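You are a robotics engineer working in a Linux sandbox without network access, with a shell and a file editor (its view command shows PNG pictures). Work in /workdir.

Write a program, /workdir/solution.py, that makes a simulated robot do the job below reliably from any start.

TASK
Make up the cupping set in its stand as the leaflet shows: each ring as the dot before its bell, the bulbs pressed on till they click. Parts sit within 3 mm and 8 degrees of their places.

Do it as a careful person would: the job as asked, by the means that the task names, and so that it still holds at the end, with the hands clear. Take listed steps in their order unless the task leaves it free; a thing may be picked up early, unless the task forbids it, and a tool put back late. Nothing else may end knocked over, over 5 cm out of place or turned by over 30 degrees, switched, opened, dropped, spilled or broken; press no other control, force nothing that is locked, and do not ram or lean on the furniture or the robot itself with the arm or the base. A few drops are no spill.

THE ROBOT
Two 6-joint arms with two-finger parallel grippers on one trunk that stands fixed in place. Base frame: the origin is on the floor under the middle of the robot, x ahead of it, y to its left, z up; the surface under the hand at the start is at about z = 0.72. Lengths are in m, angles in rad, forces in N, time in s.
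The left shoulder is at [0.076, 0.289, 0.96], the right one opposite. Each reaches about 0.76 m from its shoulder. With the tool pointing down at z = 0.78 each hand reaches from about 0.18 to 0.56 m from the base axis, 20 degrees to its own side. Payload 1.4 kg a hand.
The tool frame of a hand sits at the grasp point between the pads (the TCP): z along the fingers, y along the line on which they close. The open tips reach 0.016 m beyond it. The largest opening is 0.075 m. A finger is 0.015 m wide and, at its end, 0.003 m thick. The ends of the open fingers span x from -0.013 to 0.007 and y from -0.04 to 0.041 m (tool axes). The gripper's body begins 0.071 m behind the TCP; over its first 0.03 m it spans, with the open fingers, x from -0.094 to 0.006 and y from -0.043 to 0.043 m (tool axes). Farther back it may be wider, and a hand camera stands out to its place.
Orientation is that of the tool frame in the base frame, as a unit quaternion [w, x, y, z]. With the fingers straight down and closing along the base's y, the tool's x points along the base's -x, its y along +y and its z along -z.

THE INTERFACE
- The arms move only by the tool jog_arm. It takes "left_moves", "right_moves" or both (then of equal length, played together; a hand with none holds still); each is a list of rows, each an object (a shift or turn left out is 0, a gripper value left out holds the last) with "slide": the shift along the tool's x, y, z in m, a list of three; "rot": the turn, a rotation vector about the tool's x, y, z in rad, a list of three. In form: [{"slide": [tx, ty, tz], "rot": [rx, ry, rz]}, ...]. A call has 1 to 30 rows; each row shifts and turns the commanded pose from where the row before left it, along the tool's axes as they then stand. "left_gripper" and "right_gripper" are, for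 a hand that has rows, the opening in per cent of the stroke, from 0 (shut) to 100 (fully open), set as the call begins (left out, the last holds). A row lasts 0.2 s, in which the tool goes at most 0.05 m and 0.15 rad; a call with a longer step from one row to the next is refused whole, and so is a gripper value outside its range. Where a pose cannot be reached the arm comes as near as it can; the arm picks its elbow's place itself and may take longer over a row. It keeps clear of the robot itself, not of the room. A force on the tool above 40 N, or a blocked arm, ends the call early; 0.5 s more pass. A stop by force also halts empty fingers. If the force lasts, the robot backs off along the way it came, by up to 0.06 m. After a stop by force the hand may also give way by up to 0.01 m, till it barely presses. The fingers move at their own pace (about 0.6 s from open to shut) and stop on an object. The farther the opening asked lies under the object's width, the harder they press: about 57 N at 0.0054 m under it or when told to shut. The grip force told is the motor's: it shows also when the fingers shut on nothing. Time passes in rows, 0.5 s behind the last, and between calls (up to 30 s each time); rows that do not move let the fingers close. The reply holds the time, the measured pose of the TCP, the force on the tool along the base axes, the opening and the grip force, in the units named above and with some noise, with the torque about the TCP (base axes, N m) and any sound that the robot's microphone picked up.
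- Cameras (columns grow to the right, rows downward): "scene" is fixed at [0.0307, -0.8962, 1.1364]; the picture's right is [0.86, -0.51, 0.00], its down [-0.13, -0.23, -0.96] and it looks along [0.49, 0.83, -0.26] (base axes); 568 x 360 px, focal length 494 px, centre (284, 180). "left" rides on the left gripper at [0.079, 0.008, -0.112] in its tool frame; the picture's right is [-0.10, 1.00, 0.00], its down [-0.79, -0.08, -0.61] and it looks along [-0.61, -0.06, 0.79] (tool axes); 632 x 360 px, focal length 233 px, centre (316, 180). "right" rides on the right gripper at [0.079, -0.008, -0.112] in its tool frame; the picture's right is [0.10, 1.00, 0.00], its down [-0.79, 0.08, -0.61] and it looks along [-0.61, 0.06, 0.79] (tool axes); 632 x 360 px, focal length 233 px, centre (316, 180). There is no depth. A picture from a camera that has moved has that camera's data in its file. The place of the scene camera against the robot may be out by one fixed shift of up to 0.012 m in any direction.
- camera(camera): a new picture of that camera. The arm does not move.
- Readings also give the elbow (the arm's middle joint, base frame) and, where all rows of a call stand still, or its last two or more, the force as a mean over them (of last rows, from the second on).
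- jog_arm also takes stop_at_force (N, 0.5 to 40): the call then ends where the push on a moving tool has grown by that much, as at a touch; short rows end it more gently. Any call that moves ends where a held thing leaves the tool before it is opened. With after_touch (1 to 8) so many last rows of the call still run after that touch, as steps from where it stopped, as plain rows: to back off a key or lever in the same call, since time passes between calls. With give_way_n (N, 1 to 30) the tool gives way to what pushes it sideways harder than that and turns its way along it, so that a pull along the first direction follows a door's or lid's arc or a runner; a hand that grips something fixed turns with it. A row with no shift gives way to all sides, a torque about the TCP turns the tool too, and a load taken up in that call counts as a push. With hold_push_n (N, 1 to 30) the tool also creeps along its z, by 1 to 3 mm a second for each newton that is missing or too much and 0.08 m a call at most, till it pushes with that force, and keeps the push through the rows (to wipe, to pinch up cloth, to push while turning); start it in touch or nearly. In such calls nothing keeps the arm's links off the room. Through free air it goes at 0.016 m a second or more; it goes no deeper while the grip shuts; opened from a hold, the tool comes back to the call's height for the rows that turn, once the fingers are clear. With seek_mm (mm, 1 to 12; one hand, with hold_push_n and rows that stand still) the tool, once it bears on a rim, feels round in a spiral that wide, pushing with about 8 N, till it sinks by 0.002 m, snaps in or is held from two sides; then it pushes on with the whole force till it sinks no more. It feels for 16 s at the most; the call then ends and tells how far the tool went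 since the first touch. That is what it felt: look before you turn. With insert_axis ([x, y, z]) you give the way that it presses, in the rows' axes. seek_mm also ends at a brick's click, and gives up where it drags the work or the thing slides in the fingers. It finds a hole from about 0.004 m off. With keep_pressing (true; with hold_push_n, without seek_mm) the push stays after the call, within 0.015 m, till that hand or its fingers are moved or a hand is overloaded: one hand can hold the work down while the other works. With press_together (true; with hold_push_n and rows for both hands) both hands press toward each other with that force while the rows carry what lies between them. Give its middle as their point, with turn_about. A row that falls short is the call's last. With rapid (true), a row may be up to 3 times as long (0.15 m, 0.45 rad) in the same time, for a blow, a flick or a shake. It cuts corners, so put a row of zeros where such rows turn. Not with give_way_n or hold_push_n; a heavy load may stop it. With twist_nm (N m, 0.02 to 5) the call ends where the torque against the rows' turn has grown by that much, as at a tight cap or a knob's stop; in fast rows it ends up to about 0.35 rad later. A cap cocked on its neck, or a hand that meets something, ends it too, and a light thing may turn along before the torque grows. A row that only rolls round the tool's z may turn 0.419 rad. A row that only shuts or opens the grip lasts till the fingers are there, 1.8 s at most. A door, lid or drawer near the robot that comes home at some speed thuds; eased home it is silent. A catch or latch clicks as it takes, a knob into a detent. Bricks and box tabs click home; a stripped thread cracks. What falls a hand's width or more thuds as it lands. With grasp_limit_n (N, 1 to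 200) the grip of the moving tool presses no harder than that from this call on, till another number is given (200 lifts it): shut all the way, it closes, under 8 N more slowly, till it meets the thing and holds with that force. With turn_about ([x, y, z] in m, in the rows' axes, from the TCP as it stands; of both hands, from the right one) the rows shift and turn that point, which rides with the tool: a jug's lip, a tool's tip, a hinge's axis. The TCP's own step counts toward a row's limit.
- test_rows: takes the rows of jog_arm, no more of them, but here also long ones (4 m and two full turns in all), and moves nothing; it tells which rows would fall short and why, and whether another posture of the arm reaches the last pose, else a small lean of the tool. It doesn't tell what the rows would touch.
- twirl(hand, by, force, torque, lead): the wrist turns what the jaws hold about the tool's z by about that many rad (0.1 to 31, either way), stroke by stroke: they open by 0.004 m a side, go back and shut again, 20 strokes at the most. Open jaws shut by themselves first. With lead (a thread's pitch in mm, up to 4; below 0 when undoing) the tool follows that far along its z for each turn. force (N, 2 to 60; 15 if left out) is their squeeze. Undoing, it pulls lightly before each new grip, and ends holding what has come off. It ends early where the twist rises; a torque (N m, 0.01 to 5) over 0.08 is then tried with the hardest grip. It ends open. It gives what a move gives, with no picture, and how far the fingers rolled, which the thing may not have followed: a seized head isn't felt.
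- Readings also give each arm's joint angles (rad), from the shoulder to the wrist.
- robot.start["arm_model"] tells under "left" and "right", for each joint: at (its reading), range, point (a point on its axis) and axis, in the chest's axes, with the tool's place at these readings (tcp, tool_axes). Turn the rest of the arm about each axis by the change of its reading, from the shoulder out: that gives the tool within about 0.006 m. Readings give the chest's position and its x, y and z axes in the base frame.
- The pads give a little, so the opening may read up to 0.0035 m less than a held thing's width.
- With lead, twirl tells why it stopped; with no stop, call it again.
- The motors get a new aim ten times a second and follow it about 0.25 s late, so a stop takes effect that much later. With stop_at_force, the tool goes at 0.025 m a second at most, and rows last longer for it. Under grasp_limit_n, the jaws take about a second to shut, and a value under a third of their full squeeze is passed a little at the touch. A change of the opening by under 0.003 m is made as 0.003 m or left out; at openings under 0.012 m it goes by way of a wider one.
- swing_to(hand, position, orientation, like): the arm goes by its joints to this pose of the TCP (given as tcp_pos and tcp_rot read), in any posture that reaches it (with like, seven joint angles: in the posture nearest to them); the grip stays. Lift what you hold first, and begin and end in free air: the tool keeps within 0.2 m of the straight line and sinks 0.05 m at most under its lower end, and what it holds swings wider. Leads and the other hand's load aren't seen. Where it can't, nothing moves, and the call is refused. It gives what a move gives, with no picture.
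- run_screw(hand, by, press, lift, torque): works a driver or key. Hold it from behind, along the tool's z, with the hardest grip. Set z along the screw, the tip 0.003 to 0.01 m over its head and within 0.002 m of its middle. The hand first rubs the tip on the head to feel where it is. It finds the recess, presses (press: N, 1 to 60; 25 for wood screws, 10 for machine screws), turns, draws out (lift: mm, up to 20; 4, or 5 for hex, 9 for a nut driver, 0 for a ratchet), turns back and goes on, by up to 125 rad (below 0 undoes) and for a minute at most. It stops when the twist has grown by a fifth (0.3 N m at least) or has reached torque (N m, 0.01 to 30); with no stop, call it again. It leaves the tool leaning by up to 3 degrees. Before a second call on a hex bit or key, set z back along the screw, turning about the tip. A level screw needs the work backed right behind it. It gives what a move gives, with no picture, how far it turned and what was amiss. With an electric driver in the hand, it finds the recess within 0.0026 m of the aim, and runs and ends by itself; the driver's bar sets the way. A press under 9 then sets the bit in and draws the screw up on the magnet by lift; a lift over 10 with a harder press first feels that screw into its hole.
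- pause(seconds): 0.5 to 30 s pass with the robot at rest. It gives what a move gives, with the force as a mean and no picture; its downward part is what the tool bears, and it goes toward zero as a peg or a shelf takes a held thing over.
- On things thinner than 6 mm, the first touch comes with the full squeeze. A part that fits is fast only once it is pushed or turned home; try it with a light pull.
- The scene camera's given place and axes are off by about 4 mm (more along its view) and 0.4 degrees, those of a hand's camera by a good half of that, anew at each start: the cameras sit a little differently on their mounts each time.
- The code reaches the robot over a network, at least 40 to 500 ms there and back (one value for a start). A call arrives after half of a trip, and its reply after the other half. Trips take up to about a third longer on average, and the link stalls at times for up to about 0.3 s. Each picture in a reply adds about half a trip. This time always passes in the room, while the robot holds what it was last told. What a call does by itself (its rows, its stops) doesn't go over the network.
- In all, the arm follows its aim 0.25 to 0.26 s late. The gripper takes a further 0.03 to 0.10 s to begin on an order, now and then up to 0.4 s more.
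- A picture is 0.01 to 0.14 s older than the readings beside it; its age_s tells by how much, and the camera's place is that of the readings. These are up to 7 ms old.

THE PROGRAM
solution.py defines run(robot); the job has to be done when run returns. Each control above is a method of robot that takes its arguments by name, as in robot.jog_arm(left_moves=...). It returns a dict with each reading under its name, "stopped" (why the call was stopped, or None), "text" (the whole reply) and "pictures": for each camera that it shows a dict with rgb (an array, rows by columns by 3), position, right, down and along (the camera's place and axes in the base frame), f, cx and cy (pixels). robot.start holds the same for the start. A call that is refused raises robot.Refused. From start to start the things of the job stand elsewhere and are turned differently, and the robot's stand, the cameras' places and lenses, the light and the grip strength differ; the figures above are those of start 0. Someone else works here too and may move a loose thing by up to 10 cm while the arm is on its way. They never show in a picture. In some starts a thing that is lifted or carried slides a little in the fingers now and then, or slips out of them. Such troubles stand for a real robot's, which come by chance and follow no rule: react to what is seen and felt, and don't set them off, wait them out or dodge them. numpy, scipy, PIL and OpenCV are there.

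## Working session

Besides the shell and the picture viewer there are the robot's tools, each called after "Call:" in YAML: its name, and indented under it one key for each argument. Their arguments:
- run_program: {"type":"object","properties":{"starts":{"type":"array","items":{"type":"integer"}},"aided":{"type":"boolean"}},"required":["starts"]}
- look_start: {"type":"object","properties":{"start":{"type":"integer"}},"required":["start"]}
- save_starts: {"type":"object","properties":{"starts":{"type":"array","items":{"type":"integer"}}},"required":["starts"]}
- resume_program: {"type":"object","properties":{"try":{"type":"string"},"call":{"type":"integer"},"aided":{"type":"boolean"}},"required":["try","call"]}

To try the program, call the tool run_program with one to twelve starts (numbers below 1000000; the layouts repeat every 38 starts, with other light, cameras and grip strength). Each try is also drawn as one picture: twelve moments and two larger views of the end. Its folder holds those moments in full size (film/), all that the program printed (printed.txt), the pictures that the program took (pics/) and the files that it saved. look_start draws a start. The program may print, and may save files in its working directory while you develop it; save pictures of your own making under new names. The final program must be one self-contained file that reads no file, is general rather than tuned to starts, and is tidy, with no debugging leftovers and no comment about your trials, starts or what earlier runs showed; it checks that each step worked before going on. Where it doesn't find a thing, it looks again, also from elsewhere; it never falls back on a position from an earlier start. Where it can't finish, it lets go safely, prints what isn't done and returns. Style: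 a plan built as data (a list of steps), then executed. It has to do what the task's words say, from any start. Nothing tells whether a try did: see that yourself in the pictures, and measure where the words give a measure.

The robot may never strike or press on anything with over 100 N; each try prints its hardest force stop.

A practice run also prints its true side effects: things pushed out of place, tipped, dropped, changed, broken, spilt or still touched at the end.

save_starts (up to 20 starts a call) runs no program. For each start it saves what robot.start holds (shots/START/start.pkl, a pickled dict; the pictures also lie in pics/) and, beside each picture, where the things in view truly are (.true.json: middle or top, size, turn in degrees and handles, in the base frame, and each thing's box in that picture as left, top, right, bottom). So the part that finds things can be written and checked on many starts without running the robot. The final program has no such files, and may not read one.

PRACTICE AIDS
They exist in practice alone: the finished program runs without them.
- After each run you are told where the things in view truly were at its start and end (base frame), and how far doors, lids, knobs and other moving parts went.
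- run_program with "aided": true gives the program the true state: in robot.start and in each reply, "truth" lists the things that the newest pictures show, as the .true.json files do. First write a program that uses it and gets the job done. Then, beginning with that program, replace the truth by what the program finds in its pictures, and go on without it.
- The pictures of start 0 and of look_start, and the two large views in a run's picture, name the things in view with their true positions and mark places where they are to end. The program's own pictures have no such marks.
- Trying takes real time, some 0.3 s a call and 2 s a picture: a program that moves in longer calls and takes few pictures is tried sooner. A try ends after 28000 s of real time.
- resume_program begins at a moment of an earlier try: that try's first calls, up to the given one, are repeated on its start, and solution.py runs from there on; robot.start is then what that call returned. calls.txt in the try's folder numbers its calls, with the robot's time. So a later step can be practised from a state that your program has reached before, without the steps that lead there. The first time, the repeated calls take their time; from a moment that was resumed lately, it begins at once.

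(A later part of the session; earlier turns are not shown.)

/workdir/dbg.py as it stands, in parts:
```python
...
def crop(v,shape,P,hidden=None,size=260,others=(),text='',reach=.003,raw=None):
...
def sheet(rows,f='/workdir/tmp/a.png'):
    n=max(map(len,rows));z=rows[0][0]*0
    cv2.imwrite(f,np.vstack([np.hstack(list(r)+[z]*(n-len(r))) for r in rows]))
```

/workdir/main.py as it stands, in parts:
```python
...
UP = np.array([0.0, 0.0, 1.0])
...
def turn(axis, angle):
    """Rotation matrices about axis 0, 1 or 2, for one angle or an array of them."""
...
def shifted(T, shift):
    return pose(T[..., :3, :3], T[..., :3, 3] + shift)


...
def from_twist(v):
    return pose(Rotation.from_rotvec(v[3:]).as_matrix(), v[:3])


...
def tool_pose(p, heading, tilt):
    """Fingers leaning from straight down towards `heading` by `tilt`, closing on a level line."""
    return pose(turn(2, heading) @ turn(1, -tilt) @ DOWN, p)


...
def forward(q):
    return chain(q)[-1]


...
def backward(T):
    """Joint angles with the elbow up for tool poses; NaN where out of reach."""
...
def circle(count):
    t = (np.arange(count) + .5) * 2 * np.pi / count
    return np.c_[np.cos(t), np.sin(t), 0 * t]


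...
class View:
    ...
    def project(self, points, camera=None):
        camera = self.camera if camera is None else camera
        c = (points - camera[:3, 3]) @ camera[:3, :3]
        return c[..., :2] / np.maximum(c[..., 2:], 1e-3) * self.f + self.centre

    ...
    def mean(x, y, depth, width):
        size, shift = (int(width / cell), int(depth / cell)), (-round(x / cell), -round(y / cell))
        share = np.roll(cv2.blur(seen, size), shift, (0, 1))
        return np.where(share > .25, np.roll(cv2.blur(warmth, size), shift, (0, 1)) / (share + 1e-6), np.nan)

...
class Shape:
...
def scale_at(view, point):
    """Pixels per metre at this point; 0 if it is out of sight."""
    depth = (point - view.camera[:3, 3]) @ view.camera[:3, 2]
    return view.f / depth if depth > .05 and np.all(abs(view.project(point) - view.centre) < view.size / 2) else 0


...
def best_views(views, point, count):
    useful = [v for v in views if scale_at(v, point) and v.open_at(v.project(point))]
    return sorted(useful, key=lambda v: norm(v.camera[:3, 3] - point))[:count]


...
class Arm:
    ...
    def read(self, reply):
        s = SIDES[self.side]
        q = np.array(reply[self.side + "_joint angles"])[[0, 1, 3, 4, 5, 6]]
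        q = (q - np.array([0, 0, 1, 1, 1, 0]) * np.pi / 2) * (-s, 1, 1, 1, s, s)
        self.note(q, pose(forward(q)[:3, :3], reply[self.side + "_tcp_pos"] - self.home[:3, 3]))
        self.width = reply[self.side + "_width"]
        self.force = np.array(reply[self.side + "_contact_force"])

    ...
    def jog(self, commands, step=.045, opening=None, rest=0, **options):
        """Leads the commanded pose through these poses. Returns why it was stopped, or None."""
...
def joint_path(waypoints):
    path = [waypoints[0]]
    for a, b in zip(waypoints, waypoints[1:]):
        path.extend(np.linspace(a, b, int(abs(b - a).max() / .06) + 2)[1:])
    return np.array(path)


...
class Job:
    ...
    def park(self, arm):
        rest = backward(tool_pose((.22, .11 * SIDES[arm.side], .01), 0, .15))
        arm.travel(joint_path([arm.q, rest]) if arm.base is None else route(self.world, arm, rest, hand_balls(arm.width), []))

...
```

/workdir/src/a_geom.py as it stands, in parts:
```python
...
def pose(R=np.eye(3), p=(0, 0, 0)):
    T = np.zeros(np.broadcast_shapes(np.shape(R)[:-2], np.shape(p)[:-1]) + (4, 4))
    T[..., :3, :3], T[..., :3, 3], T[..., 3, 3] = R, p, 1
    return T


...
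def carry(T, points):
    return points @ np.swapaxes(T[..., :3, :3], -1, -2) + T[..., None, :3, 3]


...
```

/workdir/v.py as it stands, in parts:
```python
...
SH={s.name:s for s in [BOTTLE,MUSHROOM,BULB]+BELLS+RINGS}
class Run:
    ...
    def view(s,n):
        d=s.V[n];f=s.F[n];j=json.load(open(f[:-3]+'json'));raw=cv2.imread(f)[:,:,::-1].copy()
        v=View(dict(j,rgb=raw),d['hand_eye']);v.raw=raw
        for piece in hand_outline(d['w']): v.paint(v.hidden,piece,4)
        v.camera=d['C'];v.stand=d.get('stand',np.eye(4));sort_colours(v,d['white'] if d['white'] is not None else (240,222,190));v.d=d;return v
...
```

```bash
cd /workdir && cat > solution.py <<'E'
import sys; sys.path.insert(0,'/workdir')
import main
from main import *
from dev import *
def run(robot):
    J=Job(robot);f=open('out.txt','w');t0=[0]
    for b in J.arms: J.park(b)
    for a,p,t in ((J.arms[1],(.505,.31,-.15),.43),(J.arms[0],(.40,-.2,-.15),.43)):
        G=tool_pose(np.array(p),np.arctan2(p[1],p[0]),t)
        a.jog(forward(joint_path([a.q,backward(G)])[1:]))
        def show(w):
            Rr=turn(2,-a.q[0]);print(w,'%.1f'%a.reply['time'],Rr@(forward(a.q)[:3,3]-a.command[:3,3])*1000,(a.q-backward(a.command))*1000,Rr@a.force,file=f,flush=True)
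        print(a.side,a.q,file=f);show('arrive')
        for k in range(5): a.jog([],rest=1);show('zero')
        for k in range(3): a.reply=robot.pause(seconds=1);a.read(a.reply);show('pause')
        for k in range(4): a.jog([shifted(a.command,-UP*.0001)]);show('.1')
        for k in range(3):
            a.jog([shifted(a.command,-UP*.003)]);show('3mm')
            for _ in range(2): a.jog([],rest=1);show(' zero')
        for k in range(3):
            a.jog([shifted(a.command,-UP*.003)],step=.0005);show('3mm slow')
            a.reply=robot.pause(seconds=1);a.read(a.reply);show(' pause')
        J.park(a)
E
```

```text
(no output)
```

Call:
run_program:
  starts: [0]
  aided: true

```text
start 0: the program crashed; ended at 8 s after 2 calls; force stops 0; side effects: none; picture: runs/014_start0/film.png
truly, at the start (base frame, m): tiny cupping bell middle [0.49, 0.116, 0.759], turned -70.0 degrees; size ring middle [0.355, 0.016, 0.731], turned 131.0 degrees; small cupping bell middle [0.547, 0.14, 0.759], turned -90.0 degrees; size ring middle [0.311, -0.097, 0.725], turned 90.0 degrees; medium cupping bell middle [0.555, -0.26, 0.759], turned -90.0 degrees; size ring middle [0.296, -0.037, 0.725], turned 108.0 degrees; large cupping bell middle [0.478, -0.26, 0.759], turned -90.0 degrees; size ring middle [0.295, -0.159, 0.725], turned 162.0 degrees; glide oil bottle middle [0.613, -0.173, 0.771], turned -79.0 degrees; jade mushroom middle [0.623, 0.072, 0.753], turned -147.0 degrees; suction bulb middle [0.406, 0.238, 0.736], turned -102.0 degrees; suction bulb middle [0.37, 0.091, 0.744], turned 2.0 degrees; suction bulb middle [0.417, -0.241, 0.744], turned 77.0 degrees; suction bulb middle [0.411, -0.343, 0.736], turned -145.0 degrees; cupping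 stand middle [0.51, -0.06, 0.74], turned -90.0 degrees; parts board middle [0.515, -0.06, 0.73], turned -90.0 degrees
truly, at the end (base frame, m): tiny cupping bell middle [0.49, 0.116, 0.759], turned -70.0 degrees; size ring middle [0.355, 0.016, 0.731], turned 131.0 degrees; small cupping bell middle [0.547, 0.14, 0.759], turned -90.0 degrees; size ring middle [0.311, -0.097, 0.725], turned 90.0 degrees; medium cupping bell middle [0.555, -0.26, 0.759], turned -90.0 degrees; size ring middle [0.296, -0.037, 0.725], turned 108.0 degrees; large cupping bell middle [0.478, -0.26, 0.759], turned -90.0 degrees; size ring middle [0.295, -0.159, 0.725], turned 162.0 degrees; glide oil bottle middle [0.613, -0.173, 0.771], turned -79.0 degrees; jade mushroom middle [0.623, 0.072, 0.753], turned -147.0 degrees; suction bulb middle [0.406, 0.238, 0.736], turned -102.0 degrees; suction bulb middle [0.37, 0.091, 0.744], turned 2.0 degrees; suction bulb middle [0.417, -0.241, 0.744], turned 77.0 degrees; suction bulb middle [0.411, -0.343, 0.736], turned -145.0 degrees; yellow toner plug middle [0.392, -0.384, 0.726], turned 90.0 degrees; purple toner plug middle [0.392, -0.427, 0.726], turned 90.0 degrees
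Traceback (most recent call last):
  File "solution.py", line 10, in run
    a.jog(forward(joint_path([a.q,backward(G)])[1:]))
                  ~~~~~~~~~~^^^^^^^^^^^^^^^^^^^
  File "/workdir/main.py", line 1140, in joint_path
    path.extend(np.linspace(a, b, int(abs(b - a).max() / .06) + 2)[1:])
                                  ~~~^^^^^^^^^^^^^^^^^^^^^^^^
ValueError: cannot convert float NaN to integer
```

```bash
cd /workdir && cat runs/014_start0/out.txt
```

```text
(no output)
```

```bash
cd /workdir && sed -i 's/for a,p,t in .*/for a,q in ((J.arms[1],(.565,1.2,-1.05,-.6,0,0)),(J.arms[0],(-.5,.8,-.3,-.9,0,0))):/; s/G=tool_pose.*/G=forward(np.array(q))/' solution.py
```

```text
(no output)
```

Call:
run_program:
  starts: [0]
  aided: true

```text
start 0: the program ran to its end; ended at 84 s after 60 calls; force stops 0; side effects: none; picture: runs/015_start0/film.png
truly, at the start (base frame, m): tiny cupping bell middle [0.49, 0.116, 0.759], turned -70.0 degrees; size ring middle [0.355, 0.016, 0.731], turned 131.0 degrees; small cupping bell middle [0.547, 0.14, 0.759], turned -90.0 degrees; size ring middle [0.311, -0.097, 0.725], turned 90.0 degrees; medium cupping bell middle [0.555, -0.26, 0.759], turned -90.0 degrees; size ring middle [0.296, -0.037, 0.725], turned 108.0 degrees; large cupping bell middle [0.478, -0.26, 0.759], turned -90.0 degrees; size ring middle [0.295, -0.159, 0.725], turned 162.0 degrees; glide oil bottle middle [0.613, -0.173, 0.771], turned -79.0 degrees; jade mushroom middle [0.623, 0.072, 0.753], turned -147.0 degrees; suction bulb middle [0.406, 0.238, 0.736], turned -102.0 degrees; suction bulb middle [0.37, 0.091, 0.744], turned 2.0 degrees; suction bulb middle [0.417, -0.241, 0.744], turned 77.0 degrees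; suction bulb middle [0.411, -0.343, 0.736], turned -145.0 degrees; cupping stand middle [0.51, -0.06, 0.74], turned -90.0 degrees; parts board middle [0.515, -0.06, 0.73], turned -90.0 degrees
truly, at the end (base frame, m): tiny cupping bell middle [0.49, 0.116, 0.759], turned -70.0 degrees; size ring middle [0.355, 0.016, 0.731], turned 131.0 degrees; small cupping bell middle [0.547, 0.14, 0.759], turned -90.0 degrees; size ring middle [0.311, -0.097, 0.725], turned 90.0 degrees; medium cupping bell middle [0.555, -0.26, 0.759], turned -90.0 degrees; size ring middle [0.296, -0.037, 0.725], turned 108.0 degrees; large cupping bell middle [0.478, -0.26, 0.759], turned -90.0 degrees; size ring middle [0.295, -0.159, 0.725], turned 162.0 degrees; glide oil bottle middle [0.613, -0.173, 0.771], turned -79.0 degrees; jade mushroom middle [0.623, 0.072, 0.753], turned -147.0 degrees; suction bulb middle [0.406, 0.238, 0.736], turned -102.0 degrees; suction bulb middle [0.37, 0.091, 0.744], turned 2.0 degrees; suction bulb middle [0.417, -0.241, 0.744], turned 77.0 degrees; suction bulb middle [0.411, -0.343, 0.736], turned -145.0 degrees; yellow toner plug middle [0.392, -0.384, 0.726], turned 90.0 degrees; purple toner plug middle [0.392, -0.427, 0.726], turned 90.0 degrees
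```

```bash
cd /workdir && cat runs/015_start0/out.txt
```

```text
right [ 0.6  1.2 -1.1 -0.6 -0.   0. ]
arrive 13.1 [ 0.9 -0.6  1.6] [ -0.7  10.  -26.   14.4  -0.3   2.7] [-10.4  -0.2  -1. ]
zero 13.9 [ 0.8 -0.2  1.8] [ -0.6   1.9 -10.2   4.7   2.1   3.6] [-3.2  0.1 -0.2]
zero 14.7 [ 0.8 -0.2  1.8] [ -0.6   1.9 -10.2   4.7   2.1   3.6] [-3.3 -1.   0.4]
zero 15.4 [ 0.8 -0.2  1.8] [ -0.6   1.9 -10.2   4.7   2.1   3.6] [-3.  -0.   0.4]
zero 16.2 [ 0.8 -0.2  1.8] [ -0.6   1.9 -10.2   4.7   2.1   3.6] [-3.8  0.4  0.6]
zero 16.9 [ 0.8 -0.2  1.8] [ -0.6   1.9 -10.2   4.7   2.1   3.6] [-3.7 -0.4 -0.5]
pause 18.5 [ 0.8 -0.2  1.8] [ -0.6   1.9 -10.2   4.7   2.1   3.6] [-4.7 -0.3 -0.4]
pause 20.1 [ 0.8 -0.2  1.8] [ -0.6   1.9 -10.2   4.7   2.1   3.6] [-3.5 -0.1 -0.2]
pause 21.7 [ 0.8 -0.2  1.8] [ -0.6   1.9 -10.2   4.7   2.1   3.6] [-2.6  0.5 -0.2]
.1 22.4 [ 1.7 -0.7  2.1] [ -0.8  18.7 -45.   23.7  -0.3   4.8] [-3.3  0.4  0.4]
.1 23.2 [ 1.8 -0.8  2.3] [ -0.9  12.7 -33.4  16.   -0.3   4.9] [-3.3  0.3  0.7]
.1 24.0 [ 1.8 -0.8  2.4] [ -0.9  12.8 -34.   16.6  -0.3   4.9] [-3.1 -0.  -0.5]
.1 24.8 [ 1.8 -0.8  2.5] [ -0.9  13.  -34.6  17.1  -0.3   4.9] [-1.9  0.2 -0.1]
3mm 25.6 [ 3.1 -0.1  3.5] [  0.1  30.5 -73.2  37.1  -0.3   2.9] [ 9.1 -1.2 -0.5]
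 zero 26.4 [ 2.8 -0.5  2.4] [ -0.5  38.9 -86.6  46.1  -0.4   2.5] [ 1.  -0.3 -0.1]
 zero 27.2 [ 2.8 -0.5  2.4] [ -0.5  38.9 -86.6  46.1  -0.4   2.5] [-0.1 -0.3  0.6]
3mm 27.9 [ 0.2 -0.  -2. ] [ -0.4  27.4 -48.7  29.7   1.9   3.3] [ 2.4 -0.1  0.7]
 zero 28.7 [ 0.2 -0.  -2.1] [ -0.4  34.3 -62.5  38.6   1.9   3.3] [ 0.9 -0.8 -0.6]
 zero 29.5 [ 0.2 -0.  -2.1] [ -0.4  34.3 -62.5  38.6   1.9   3.3] [1.5 0.5 1.1]
3mm 30.2 [-0.2  0.  -5.2] [ -0.4  33.7 -49.6  29.3   1.9   2.3] [ 3.6 -0.3  0.3]
 zero 31.0 [-0.3  0.1 -5.3] [ -0.3  32.5 -46.8  27.7   1.9   2.2] [ 2.8 -0.  -0.7]
 zero 31.8 [-0.3  0.1 -5.3] [ -0.3  32.5 -46.8  27.7   1.9   2.2] [3.  0.3 0. ]
3mm slow 33.5 [1.1 1.4 0.8] [  2.1  20.6 -44.7  26.5   1.8   2. ] [3.8 1.  1.6]
 pause 35.1 [1.  1.4 0.8] [  2.   18.9 -41.2  24.8   1.8   2. ] [ 2.1 -0.3  1.5]
3mm slow 36.9 [ 0.1  0.9 -0.3] [  1.1  18.  -36.2  24.6   2.2   2.8] [-12.   -0.4  -0.7]
 pause 38.5 [0.2 0.8 0.1] [  1.   13.6 -28.5  19.3   2.2   2.9] [-1.8 -0.2 -0.6]
3mm slow 40.2 [2.9 1.1 2.6] [  1.6  25.9 -61.   32.5   2.    2.4] [-0.6  1.3 -0.3]
 pause 41.8 [2.8 1.2 2.6] [  1.7  30.8 -71.2  39.8   1.9   2.3] [-1.6  0.2  0. ]
left [-0.5  0.8 -0.3 -0.9  0.   0. ]
arrive 50.8 [ 0.3 -2.4  0. ] [-5.2  3.3 -6.6  5.7  2.7  4.1] [4.3 0.7 1.3]
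zero 51.5 [ 0.4 -2.4  0. ] [-4.7  4.9 -9.5  8.1  0.5  2.7] [-2.1  0.5 -0.4]
zero 52.3 [ 0.4 -2.4  0. ] [-4.7  4.9 -9.5  8.1  0.5  2.7] [-1.4 -0.1  0.3]
zero 53.1 [ 0.4 -2.4  0. ] [-4.7  4.9 -9.5  8.1  0.5  2.7] [-1.3  0.1 -0.2]
zero 54.0 [ 0.4 -2.4  0. ] [-4.7  4.9 -9.5  8.1  0.5  2.7] [-1.9 -0.3  0.2]
zero 54.7 [ 0.4 -2.4  0. ] [-4.7  4.9 -9.5  8.1  0.5  2.7] [-2.2  0.2  0.1]
pause 56.3 [ 0.4 -2.4  0. ] [-4.7  4.9 -9.5  8.1  0.5  2.7] [-1.1  0.1 -0.7]
pause 57.9 [ 0.4 -2.4  0. ] [-4.7  4.9 -9.5  8.1  0.5  2.7] [-1.9 -0.3  0. ]
pause 59.4 [ 0.4 -2.4  0. ] [-4.7  4.9 -9.5  8.1  0.5  2.7] [-1.3  0.2 -0.1]
.1 60.2 [ 1.2 -1.   0.8] [ -1.8   4.5 -11.5   7.4   0.5   2.8] [ 6.8 -0.1 -1.3]
.1 61.0 [ 1.4 -1.4  0.8] [ -2.7   6.5 -15.3  10.2   0.1   1.7] [ 0.3 -0.3 -0.8]
.1 61.7 [ 0.7 -1.1 -0.3] [-2.1  5.5 -9.3  6.2 -0.2  1.1] [-1.3  0.3 -0.1]
.1 62.5 [-0.4 -1.8 -0.8] [-3.5  3.4 -3.8  4.9  0.   1.5] [ 9.4 -0.1 -1.6]
3mm 63.3 [-0.6 -1.1  0.1] [-2.1  1.6 -4.4  7.2 -0.2  1.1] [0.7 0.8 0.1]
 zero 64.0 [-0.6 -1.1  0.2] [-2.1  1.5 -4.6  7.5 -0.2  1.1] [ 2.2  0.1 -0.1]
 zero 64.8 [-0.6 -1.1  0.2] [-2.1  1.5 -4.6  7.5 -0.2  1.1] [0.8 0.2 0.5]
3mm 65.6 [-0.5 -1.1  2.4] [-2.  -2.7 -5.8 10.9 -0.2  1. ] [1.3 0.1 0.9]
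 zero 66.4 [-0.5 -1.1  2.5] [-2.  -2.8 -6.  11.2 -0.2  1. ] [1.5 0.  0.1]
 zero 67.1 [-0.5 -1.1  2.5] [-2.  -2.8 -6.  11.2 -0.2  1. ] [ 1.2 -1.  -0.4]
3mm 67.9 [ 0.7 -0.8  4.5] [-1.4 -5.9 -7.4  9.7  0.4  2.4] [ 0.8 -0.5  1.1]
 zero 68.7 [ 0.8 -0.8  4.6] [-1.6 -7.7 -4.1  6.3  0.4  2.6] [0.1 0.2 0.1]
 zero 69.4 [ 0.8 -0.8  4.6] [-1.6 -7.7 -4.1  6.3  0.4  2.6] [-0.3  0.1  0.4]
3mm slow 71.2 [ 1.5 -1.   3.4] [-1.9 -4.1 -5.5  3.   0.6  2.8] [-1.4  0.   0.5]
 pause 72.8 [ 1.4 -1.   3.5] [-2.  -4.6 -5.   3.   0.6  2.9] [-0.3 -0.5  1.2]
3mm slow 74.7 [ 0.9 -0.3  2.8] [-0.7 -1.3 -9.1  8.8  0.1 -0.3] [-0.8 -0.1  1.2]
 pause 76.3 [ 0.4 -0.5  2.4] [-0.8 -1.  -8.4  9.8  0.1  1.8] [-0.   0.4  0.6]
3mm slow 78.3 [ 0.8 -0.3  3. ] [-0.6 -5.  -2.6  3.   0.  -0.4] [ 6.9 -1.   0. ]
 pause 79.8 [ 0.7 -0.5  2.7] [-1.  -4.  -3.4  3.8  0.2  2. ] [0.7 0.6 1. ]
```

```bash
cd /workdir && cat > solution.py <<'E'
import sys; sys.path.insert(0,'/workdir')
import main
from main import *
from dev import *
def run(robot):
    J=Job(robot);f=open('out.txt','w');t0=[0]
    for b in J.arms: J.park(b)
    a=J.arms[0];G=forward(np.array((-.5,.8,-.5,-.7,0,0)))
    a.jog(forward(joint_path([a.q,backward(G)])[1:]))
    def series(name,rows,n=14,**k):
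        E=[]
        for i in range(n):
            s=(-1)**i
            r=robot.jog_arm(left_moves=[{'slide':[x*s for x in row[:3]],'rot':[x*s for x in row[3:]]} for row in rows]+[{'slide':[0,0,0]}],**k);a.read(r)
            for row in rows: a.command=a.command@from_twist(np.array(row)*s)
            E.append(turn(2,-a.q[0])@(forward(a.q)[:3,3]-a.command[:3,3])*1000)
        E=np.array(E);print(name,'sd',E.std(0),'sd diff',np.diff(E,axis=0).std(0)/1.41,'mean',E.mean(0),'\n   x',E[:,0],'\n   y',E[:,1],file=f,flush=True)
    series('1e-6',[(0,0,1e-6,0,0,0)])
    series('1e-5',[(0,0,1e-5,0,0,0)])
    series('1e-4',[(0,0,1e-4,0,0,0)])
    series('1e-3',[(0,0,1e-3,0,0,0)])
    series('10x1e-5',[(0,0,1e-5,0,0,0)]*10)
    series('roll 1e-3',[(0,0,0,0,0,1e-3)])
    series('1e-4 stop',[(0,0,1e-4,0,0,0)],stop_at_force=30)
    series('1e-3 stop',[(0,0,1e-3,0,0,0)],stop_at_force=30)
    series('1e-4 rapid',[(0,0,1e-4,0,0,0)],rapid=True)
    E=[]
    for i in range(10):
        T=a.home@a.command;r=robot.swing_to(hand='left',position=(T[:3,3]+UP*.0001*(i%2)).tolist(),orientation=Rotation.from_matrix(T[:3,:3]).as_quat()[[3,0,1,2]].tolist());a.read(r)
        E.append(turn(2,-a.q[0])@(forward(a.q)[:3,3]-a.command[:3,3])*1000)
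    print('swing',r['time'],np.array(E).T,file=f)
    f.close()
E
```

```text
(no output)
```

Call:
run_program:
  starts: [0]

```text
start 0: the program ran to its end; ended at 167 s after 139 calls; force stops 0; side effects: none; picture: runs/016_start0/film.png
truly, at the start (base frame, m): tiny cupping bell middle [0.49, 0.116, 0.759], turned -70.0 degrees; size ring middle [0.355, 0.016, 0.731], turned 131.0 degrees; small cupping bell middle [0.547, 0.14, 0.759], turned -90.0 degrees; size ring middle [0.311, -0.097, 0.725], turned 90.0 degrees; medium cupping bell middle [0.555, -0.26, 0.759], turned -90.0 degrees; size ring middle [0.296, -0.037, 0.725], turned 108.0 degrees; large cupping bell middle [0.478, -0.26, 0.759], turned -90.0 degrees; size ring middle [0.295, -0.159, 0.725], turned 162.0 degrees; glide oil bottle middle [0.613, -0.173, 0.771], turned -79.0 degrees; jade mushroom middle [0.623, 0.072, 0.753], turned -147.0 degrees; suction bulb middle [0.406, 0.238, 0.736], turned -102.0 degrees; suction bulb middle [0.37, 0.091, 0.744], turned 2.0 degrees; suction bulb middle [0.417, -0.241, 0.744], turned 77.0 degrees; suction bulb middle [0.411, -0.343, 0.736], turned -145.0 degrees; cupping stand middle [0.51, -0.06, 0.74], turned -90.0 degrees; parts board middle [0.515, -0.06, 0.73], turned -90.0 degrees
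truly, at the end (base frame, m): tiny cupping bell middle [0.49, 0.116, 0.759], turned -70.0 degrees; size ring middle [0.355, 0.016, 0.731], turned 131.0 degrees; small cupping bell middle [0.547, 0.14, 0.759], turned -90.0 degrees; size ring middle [0.311, -0.097, 0.725], turned 90.0 degrees; medium cupping bell middle [0.555, -0.26, 0.759], turned -90.0 degrees; size ring middle [0.296, -0.037, 0.725], turned 108.0 degrees; large cupping bell middle [0.478, -0.26, 0.759], turned -90.0 degrees; size ring middle [0.295, -0.159, 0.725], turned 162.0 degrees; glide oil bottle middle [0.613, -0.173, 0.771], turned -79.0 degrees; jade mushroom middle [0.623, 0.072, 0.753], turned -147.0 degrees; suction bulb middle [0.406, 0.238, 0.736], turned -102.0 degrees; suction bulb middle [0.37, 0.091, 0.744], turned 2.0 degrees; suction bulb middle [0.417, -0.241, 0.744], turned 77.0 degrees; suction bulb middle [0.411, -0.343, 0.736], turned -145.0 degrees; cupping stand middle [0.51, -0.06, 0.74], turned -90.0 degrees; parts board middle [0.515, -0.06, 0.73], turned -90.0 degrees
```

```bash
cd /workdir && cat runs/016_start0/out.txt
```

```text
1e-6 sd [0. 0. 0.] sd diff [0. 0. 0.] mean [-1.3 -1.5  1. ] 
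   x [-1.3 -1.3 -1.3 -1.3 -1.3 -1.3 -1.3 -1.3 -1.3 -1.3 -1.3 -1.3 -1.3 -1.3] 
   y [-1.5 -1.5 -1.5 -1.5 -1.5 -1.5 -1.5 -1.5 -1.5 -1.5 -1.5 -1.5 -1.5 -1.5]
1e-5 sd [0. 0. 0.] sd diff [0. 0. 0.] mean [-1.3 -1.5  1. ] 
   x [-1.3 -1.3 -1.3 -1.3 -1.3 -1.3 -1.3 -1.3 -1.3 -1.3 -1.3 -1.3 -1.3 -1.3] 
   y [-1.5 -1.5 -1.5 -1.5 -1.5 -1.5 -1.5 -1.5 -1.5 -1.5 -1.5 -1.5 -1.5 -1.5]
1e-4 sd [0.3 0.2 0.6] sd diff [0.2 0.1 0.3] mean [ 0.2 -0.9  1.5] 
   x [-0.6  0.5  0.4  0.5  0.4  0.5  0.4  0.3  0.3  0.3  0.3  0.3 -0.1  0. ] 
   y [-1.2 -1.  -1.  -1.  -1.  -1.  -1.1 -1.2 -0.7 -0.7 -0.7 -0.7 -0.5 -0.9]
1e-3 sd [0.6 0.4 0.5] sd diff [0.3 0.4 0.6] mean [ 0.2 -1.1  1.2] 
   x [-0.3 -0.2 -0.7 -0.3 -0.7  0.2 -0.2 -0.1 -0.1  0.2  0.9  1.1  1.   1.4] 
   y [-0.9 -2.3 -0.7 -0.9 -0.9 -1.2 -1.2 -1.2 -1.3 -1.3 -0.9 -1.2 -1.  -1. ]
10x1e-5 sd [0. 0. 0.] sd diff [0.  0.  0.1] mean [ 1.4 -1.   1.2] 
   x [1.4 1.4 1.4 1.4 1.4 1.4 1.4 1.4 1.4 1.4 1.4 1.4 1.4 1.4] 
   y [-1. -1. -1. -1. -1. -1. -1. -1. -1. -1. -1. -1. -1. -1.]
roll 1e-3 sd [0.3 0.3 0.3] sd diff [0.2 0.1 0.3] mean [ 1.  -0.6  0.7] 
   x [1.3 1.3 1.3 1.3 1.  1.  1.  1.  1.  1.  1.  1.  0.2 0.7] 
   y [-1.  -1.  -1.  -1.  -0.5 -0.5 -0.5 -0.5 -0.5 -0.5 -0.5 -0.5 -0.3 -0.2]
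1e-4 stop sd [0.3 0.3 0.6] sd diff [0.2 0.2 0.4] mean [ 1.1 -0.5  0.5] 
   x [1.1 1.1 1.1 1.1 0.9 1.  0.9 1.7 1.8 0.9 1.  1.  1.  1. ] 
   y [ 0.2 -0.7 -0.7 -0.7 -0.4 -0.7 -0.7 -0.8 -0.9 -0.4 -0.2 -0.5 -0.5 -0.5]
1e-3 stop sd [0.6 0.3 0.9] sd diff [0.4 0.2 0.7] mean [ 0.5 -0.5 -0.3] 
   x [ 0.7 -0.1 -0.5  0.3  0.2  1.2  0.9  1.2  0.8  1.2  0.9  0.2 -0.3  0.3] 
   y [-0.3 -0.1 -0.1 -0.1 -0.2 -0.5 -0.7 -0.3 -1.  -1.  -0.5 -0.5 -0.5 -0.6]
1e-4 rapid sd [0.2 0.2 0.4] sd diff [0.1 0.2 0.2] mean [ 0.3 -0.5 -1.1] 
   x [0.3 0.3 0.3 0.3 0.3 0.1 0.  0.1 0.  0.1 0.5 0.6 0.6 0.5] 
   y [-0.2 -0.6 -0.6 -0.6 -0.6 -0.7 -0.7 -0.7 -0.7 -0.7 -0.7 -0.1 -0.4 -0.3]
swing 166.8 [[-0.5 -0.5 -0.5 -0.5 -0.5 -0.5 -0.5 -0.5 -0.5 -0.5]
 [-0.3 -0.2 -0.2 -0.2 -0.2 -0.2 -0.2 -0.2 -0.2 -0.2]
 [-1.5 -1.8 -1.8 -1.8 -1.8 -1.8 -1.8 -1.8 -1.8 -1.8]]
```

```bash
cd /workdir
cat > solution.py <<'E'
import sys; sys.path.insert(0,'/workdir')
import main
from main import *
from dev import *
def run(robot):
    J=Job(robot);f=open('out.txt','w');t0=[0]
    for b in J.arms: J.park(b)
    for a,q in ((J.arms[0],(-.5,.8,-.5,-.7,0,0)),(J.arms[1],(.565,1.2,-1.0,-.65,0,0))):
        G=forward(np.array(q))
        a.jog(forward(joint_path([a.q,backward(shifted(G,UP*.02))])[1:]))
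        def go(T):
            W=a.home@T;r=robot.swing_to(hand=a.side,position=W[:3,3].tolist(),orientation=Rotation.from_matrix(W[:3,:3]).as_quat()[[3,0,1,2]].tolist());a.read(r);a.command=T
            dt=r['time']-t0[0];t0[0]=r['time']
            return np.r_[turn(2,-a.q[0])@(forward(a.q)[:3,3]-T[:3,3])*1000,dt],r
        for rep in range(3):
            E=[go(shifted(G,UP*z))[0] for z in (.02,.015,.012,.009,.006,.003,.002,.001,0,-.005)]
            print(a.side,'down\n',np.array(E).T,file=f,flush=True)
        E=[go(shifted(G,turn(2,q[0])@(x,y,0)))[0] for x,y in np.array([(0,0),(1,0),(2,0),(3,0),(2,0),(1,0),(0,0),(0,1),(0,2),(0,3),(0,2),(0,1),(0,0)])*.001]
        print(a.side,'side\n',np.array(E).T,file=f,flush=True)
        print(go(G)[1]['text'][-200:],file=f)
        J.park(a)
    f.close()
E
```

```text
(no output)
```

Call:
run_program:
  starts: [0]
  aided: true

```text
start 0: the program ran to its end; ended at 95 s after 94 calls; force stops 0; side effects: none; picture: runs/017_start0/film.png
truly, at the start (base frame, m): tiny cupping bell middle [0.49, 0.116, 0.759], turned -70.0 degrees; size ring middle [0.355, 0.016, 0.731], turned 131.0 degrees; small cupping bell middle [0.547, 0.14, 0.759], turned -90.0 degrees; size ring middle [0.311, -0.097, 0.725], turned 90.0 degrees; medium cupping bell middle [0.555, -0.26, 0.759], turned -90.0 degrees; size ring middle [0.296, -0.037, 0.725], turned 108.0 degrees; large cupping bell middle [0.478, -0.26, 0.759], turned -90.0 degrees; size ring middle [0.295, -0.159, 0.725], turned 162.0 degrees; glide oil bottle middle [0.613, -0.173, 0.771], turned -79.0 degrees; jade mushroom middle [0.623, 0.072, 0.753], turned -147.0 degrees; suction bulb middle [0.406, 0.238, 0.736], turned -102.0 degrees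; suction bulb middle [0.37, 0.091, 0.744], turned 2.0 degrees; suction bulb middle [0.417, -0.241, 0.744], turned 77.0 degrees; suction bulb middle [0.411, -0.343, 0.736], turned -145.0 degrees; cupping stand middle [0.51, -0.06, 0.74], turned -90.0 degrees; parts board middle [0.515, -0.06, 0.73], turned -90.0 degrees
truly, at the end (base frame, m): tiny cupping bell middle [0.49, 0.116, 0.759], turned -70.0 degrees; size ring middle [0.355, 0.016, 0.731], turned 131.0 degrees; small cupping bell middle [0.547, 0.14, 0.759], turned -90.0 degrees; size ring middle [0.311, -0.097, 0.725], turned 90.0 degrees; medium cupping bell middle [0.555, -0.26, 0.759], turned -90.0 degrees; size ring middle [0.296, -0.037, 0.725], turned 108.0 degrees; large cupping bell middle [0.478, -0.26, 0.759], turned -90.0 degrees; size ring middle [0.295, -0.159, 0.725], turned 162.0 degrees; glide oil bottle middle [0.613, -0.173, 0.771], turned -79.0 degrees; jade mushroom middle [0.623, 0.072, 0.753], turned -147.0 degrees; suction bulb middle [0.406, 0.238, 0.736], turned -102.0 degrees; suction bulb middle [0.37, 0.091, 0.744], turned 2.0 degrees; suction bulb middle [0.417, -0.241, 0.744], turned 77.0 degrees; suction bulb middle [0.411, -0.343, 0.736], turned -145.0 degrees; yellow toner plug middle [0.392, -0.384, 0.726], turned 90.0 degrees; purple toner plug middle [0.392, -0.427, 0.726], turned 90.0 degrees
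```

```bash
cd /workdir && cat runs/017_start0/out.txt
```

```text
left down
 [[-0.1  0.3  0.5 -0.4 -0.   0.4 -0.5 -0.3 -0.1  0.3]
 [-0.6 -0.9 -0.9 -1.1 -0.9 -0.2 -0.8 -0.7 -0.7 -0.7]
 [ 1.   4.1  3.7  1.8  2.2  3.   1.1  1.8  2.5  3.4]
 [12.3  0.8  0.8  0.7  0.8  0.8  0.8  0.7  0.8  0.8]]
left down
 [[-0.5 -0.1 -0.3  0.   0.3 -0.4 -0.6 -0.3 -0.   0.4]
 [-0.7 -0.6 -0.7 -0.6 -0.7 -0.7 -0.7 -0.8 -0.8 -0.7]
 [-1.3  0.7  1.2  2.1  2.7  0.9  1.4  2.5  2.3  3.1]
 [ 0.8  0.8  0.8  0.7  0.8  0.8  0.8  0.8  0.7  0.8]]
left down
 [[-0.5 -0.1 -0.4 -0.3 -0.8  0.3  0.3  0.4 -0.3 -0.4]
 [-1.1 -0.9 -0.6 -1.  -1.1 -0.7 -0.7 -0.8 -1.1 -0.5]
 [-1.2  0.4  0.5  0.5  0.   1.5  2.2  2.7  1.3  1.8]
 [ 0.8  0.8  0.8  0.7  0.8  0.8  0.8  0.7  0.8  0.8]]
left side
 [[ 0.3 -0.7  0.4 -0.6  0.4  1.3  0.1  0.1 -0.  -0.  -0.   0.1 -0. ]
 [-0.5 -0.5 -0.6 -0.6 -0.6 -0.3 -2.4 -1.1 -1.3 -1.5 -0.8 -0.1  0.1]
 [ 0.6  0.6  1.6  1.9  1.9  1.8 -1.5 -2.  -1.7 -1.7 -1.7 -2.  -1.8]
 [ 0.7  0.8  0.8  0.8  0.8  0.8  0.7  0.8  0.8  0.7  0.8  0.8  0.7]]
t angles: [-0.431, -0.07, 0.0, 1.927, 1.15, 1.508, -0.428]
right_elbow: [0.061, -0.3012, 1.223]
chest position: [0.0001, 0.0002, 0.9601]
chest axes: [[1.0, 0.0, 0.0], [0.0, 1.0, 0.0], [0.0, 0.0, 1.0]]
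right down
 [[-1.2 -1.  -1.1 -0.6 -1.2 -0.4 -1.3 -1.1 -1.3  0.6]
 [ 1.3  3.1  3.4  3.2  2.5  3.1  3.2  3.4  3.6  3.1]
 [-4.5 -3.3 -4.2 -2.7 -3.  -1.8 -2.9 -2.4 -3.3  0.3]
 [10.2  0.8  0.8  1.   0.7  0.8  0.8  0.8  0.7  0.8]]
right down
 [[ 2.  -1.1  0.4 -1.3 -0.3 -1.4 -1.9 -1.8 -0.8  0.2]
 [-0.4  1.6  1.1  0.8  1.1  1.9  1.8  2.   2.6  3.4]
 [ 3.1 -2.  -0.9 -3.9 -2.1 -3.5 -3.8 -2.4 -1.9  0.5]
 [ 0.9  0.8  0.7  0.8  0.8  0.8  0.8  0.7  0.8  1. ]]
right down
 [[ 1.5 -0.8 -1.3  0.3 -0.6 -2.  -1.7 -1.6 -1.6 -1.6]
 [-0.6  0.9  0.5 -0.6  0.5  1.6  1.8  1.7  1.7  2.7]
 [ 4.6 -1.5 -1.9  0.9 -1.  -3.9 -3.4 -2.6 -1.4 -3. ]
 [ 0.8  0.8  0.8  0.8  0.8  0.8  0.7  0.8  0.8  0.7]]
right side
 [[-1.2  0.  -0.1  0.4  1.4  0.1 -1.5 -1.5 -1.  -1.1 -1.  -1.  -0.9]
 [ 1.8  1.1  1.   0.3  0.4  0.9  2.1  1.1  0.9  0.5  0.6  1.   1.9]
 [-4.8  1.   1.9  2.2  2.2 -1.6 -4.6 -5.3 -3.7 -3.6 -3.8 -3.8 -3.8]
 [ 0.8  0.8  0.8  0.8  0.8  0.8  0.7  0.8  0.8  0.8  0.7  0.8  0.8]]
t angles: [0.567, 1.203, 0.0, 0.581, 0.915, 1.571, 0.005]
right_elbow: [0.2839, -0.157, 1.0551]
chest position: [0.0001, 0.0002, 0.9601]
chest axes: [[1.0, 0.0, 0.0], [0.0, 1.0, 0.0], [0.0, 0.0, 1.0]]
```

```bash
cd /workdir
python - <<'E'
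from v import *
ims=[]
for run,ns in (('013_start0',(158,160,163,167,169,173,  197,199,202,207,209,214)),('013_start1',(171,174,177,182,184,188,  255,258,261,266,268,272))):
    R=Run(run)
    L=[x for x in R.notes if x[1] in('refit','held')]
    for n0 in ns:
        n,kind,name,P,x=min(L,key=lambda x:abs(x[0]-n0))
        m=max(k for k in R.V if k<=n);v=R.view(m);ims.append(crop(v,SH[name],P,size=300,text=f'{n} {kind} {name}',raw=v.raw))
sheet([ims[i:i+6] for i in range(0,len(ims),6)])
E
```

```text
(no output)
```

View /workdir/tmp/a.png

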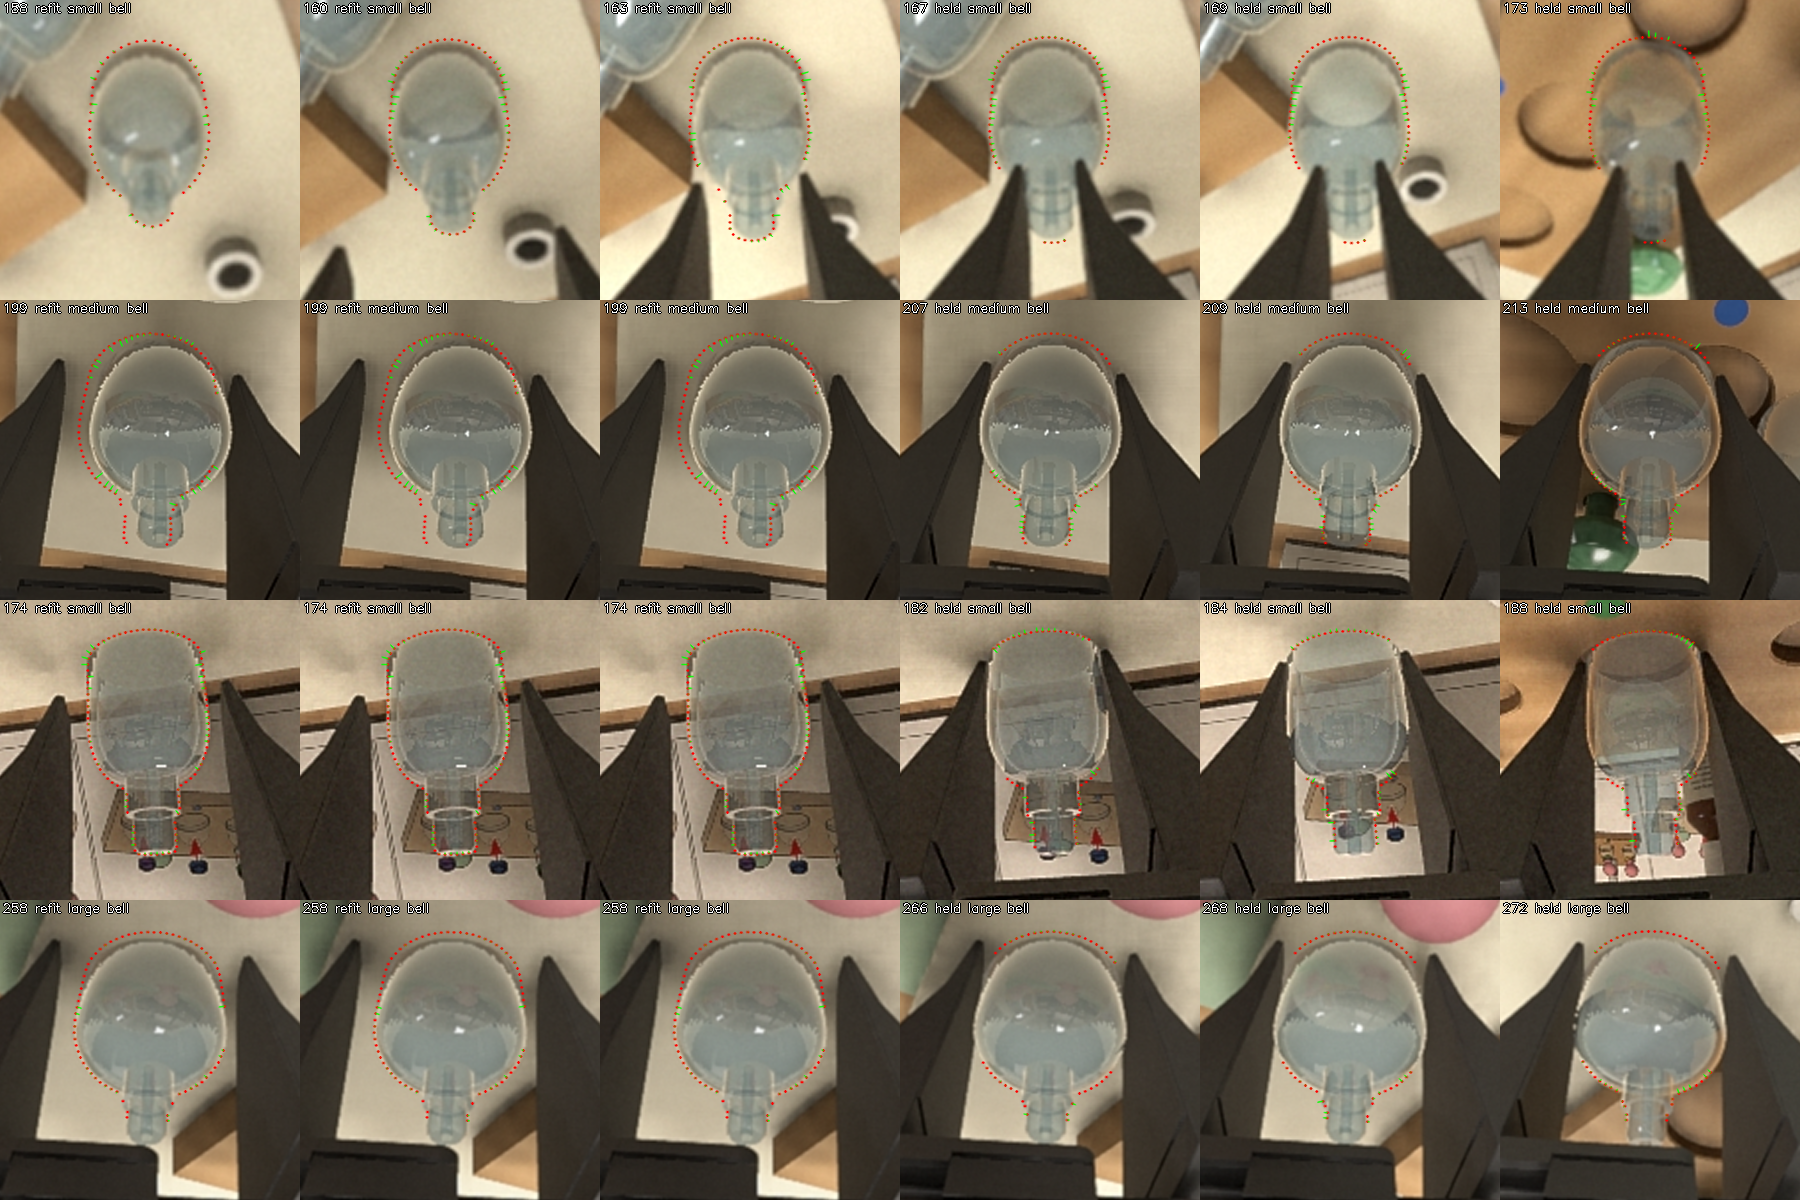

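```bash
cd /workdir && cat > tmp/pg.py <<'E'
import sys; sys.path.insert(0,'/workdir')
from v import *
rows=[]
for run in ('013_start0','013_start1'):
    R=Run(run);ns=sorted(R.V)[:13];V=[R.view(n) for n in ns];ims=[]
    for (x,y,r,h) in ((-.114,.027,.006,.01),(-.114,-.081,.006,.01),(-.108,.145,.005,.01),(-.108,-.215,.005,.01),(.115,.195,.011,.012),(.11,-.12,.02,.004)):
        S=Shape('p','pale',[[(0,r*1000),(h*1000,r*1000)]],[],0);P=pose(p=(x,y,BOARD_Z))
        v=best_views(V,P[:3,3],1)[0]
        c=v.project(P[:3,3]);sc=scale_at(v,P[:3,3]);k=150/(sc*.04)
        im=cv2.warpAffine(v.raw[:,:,::-1].copy(),np.array([[k,0,150-k*(c[0]-.5)-.5],[0,k,150-k*(c[1]-.5)-.5]]),(300,300),flags=cv2.INTER_CUBIC)
        for p in v.project(carry(P,S.skin))[::2]: cv2.circle(im,tuple(((p-c)*k+150).astype(int).tolist()),1,(0,0,255),-1)
        ims.append(im)
    rows.append(ims)
sheet(rows)
E
rm -f tmp/a.png; python tmp/pg.py
```

```text
(no output)
```

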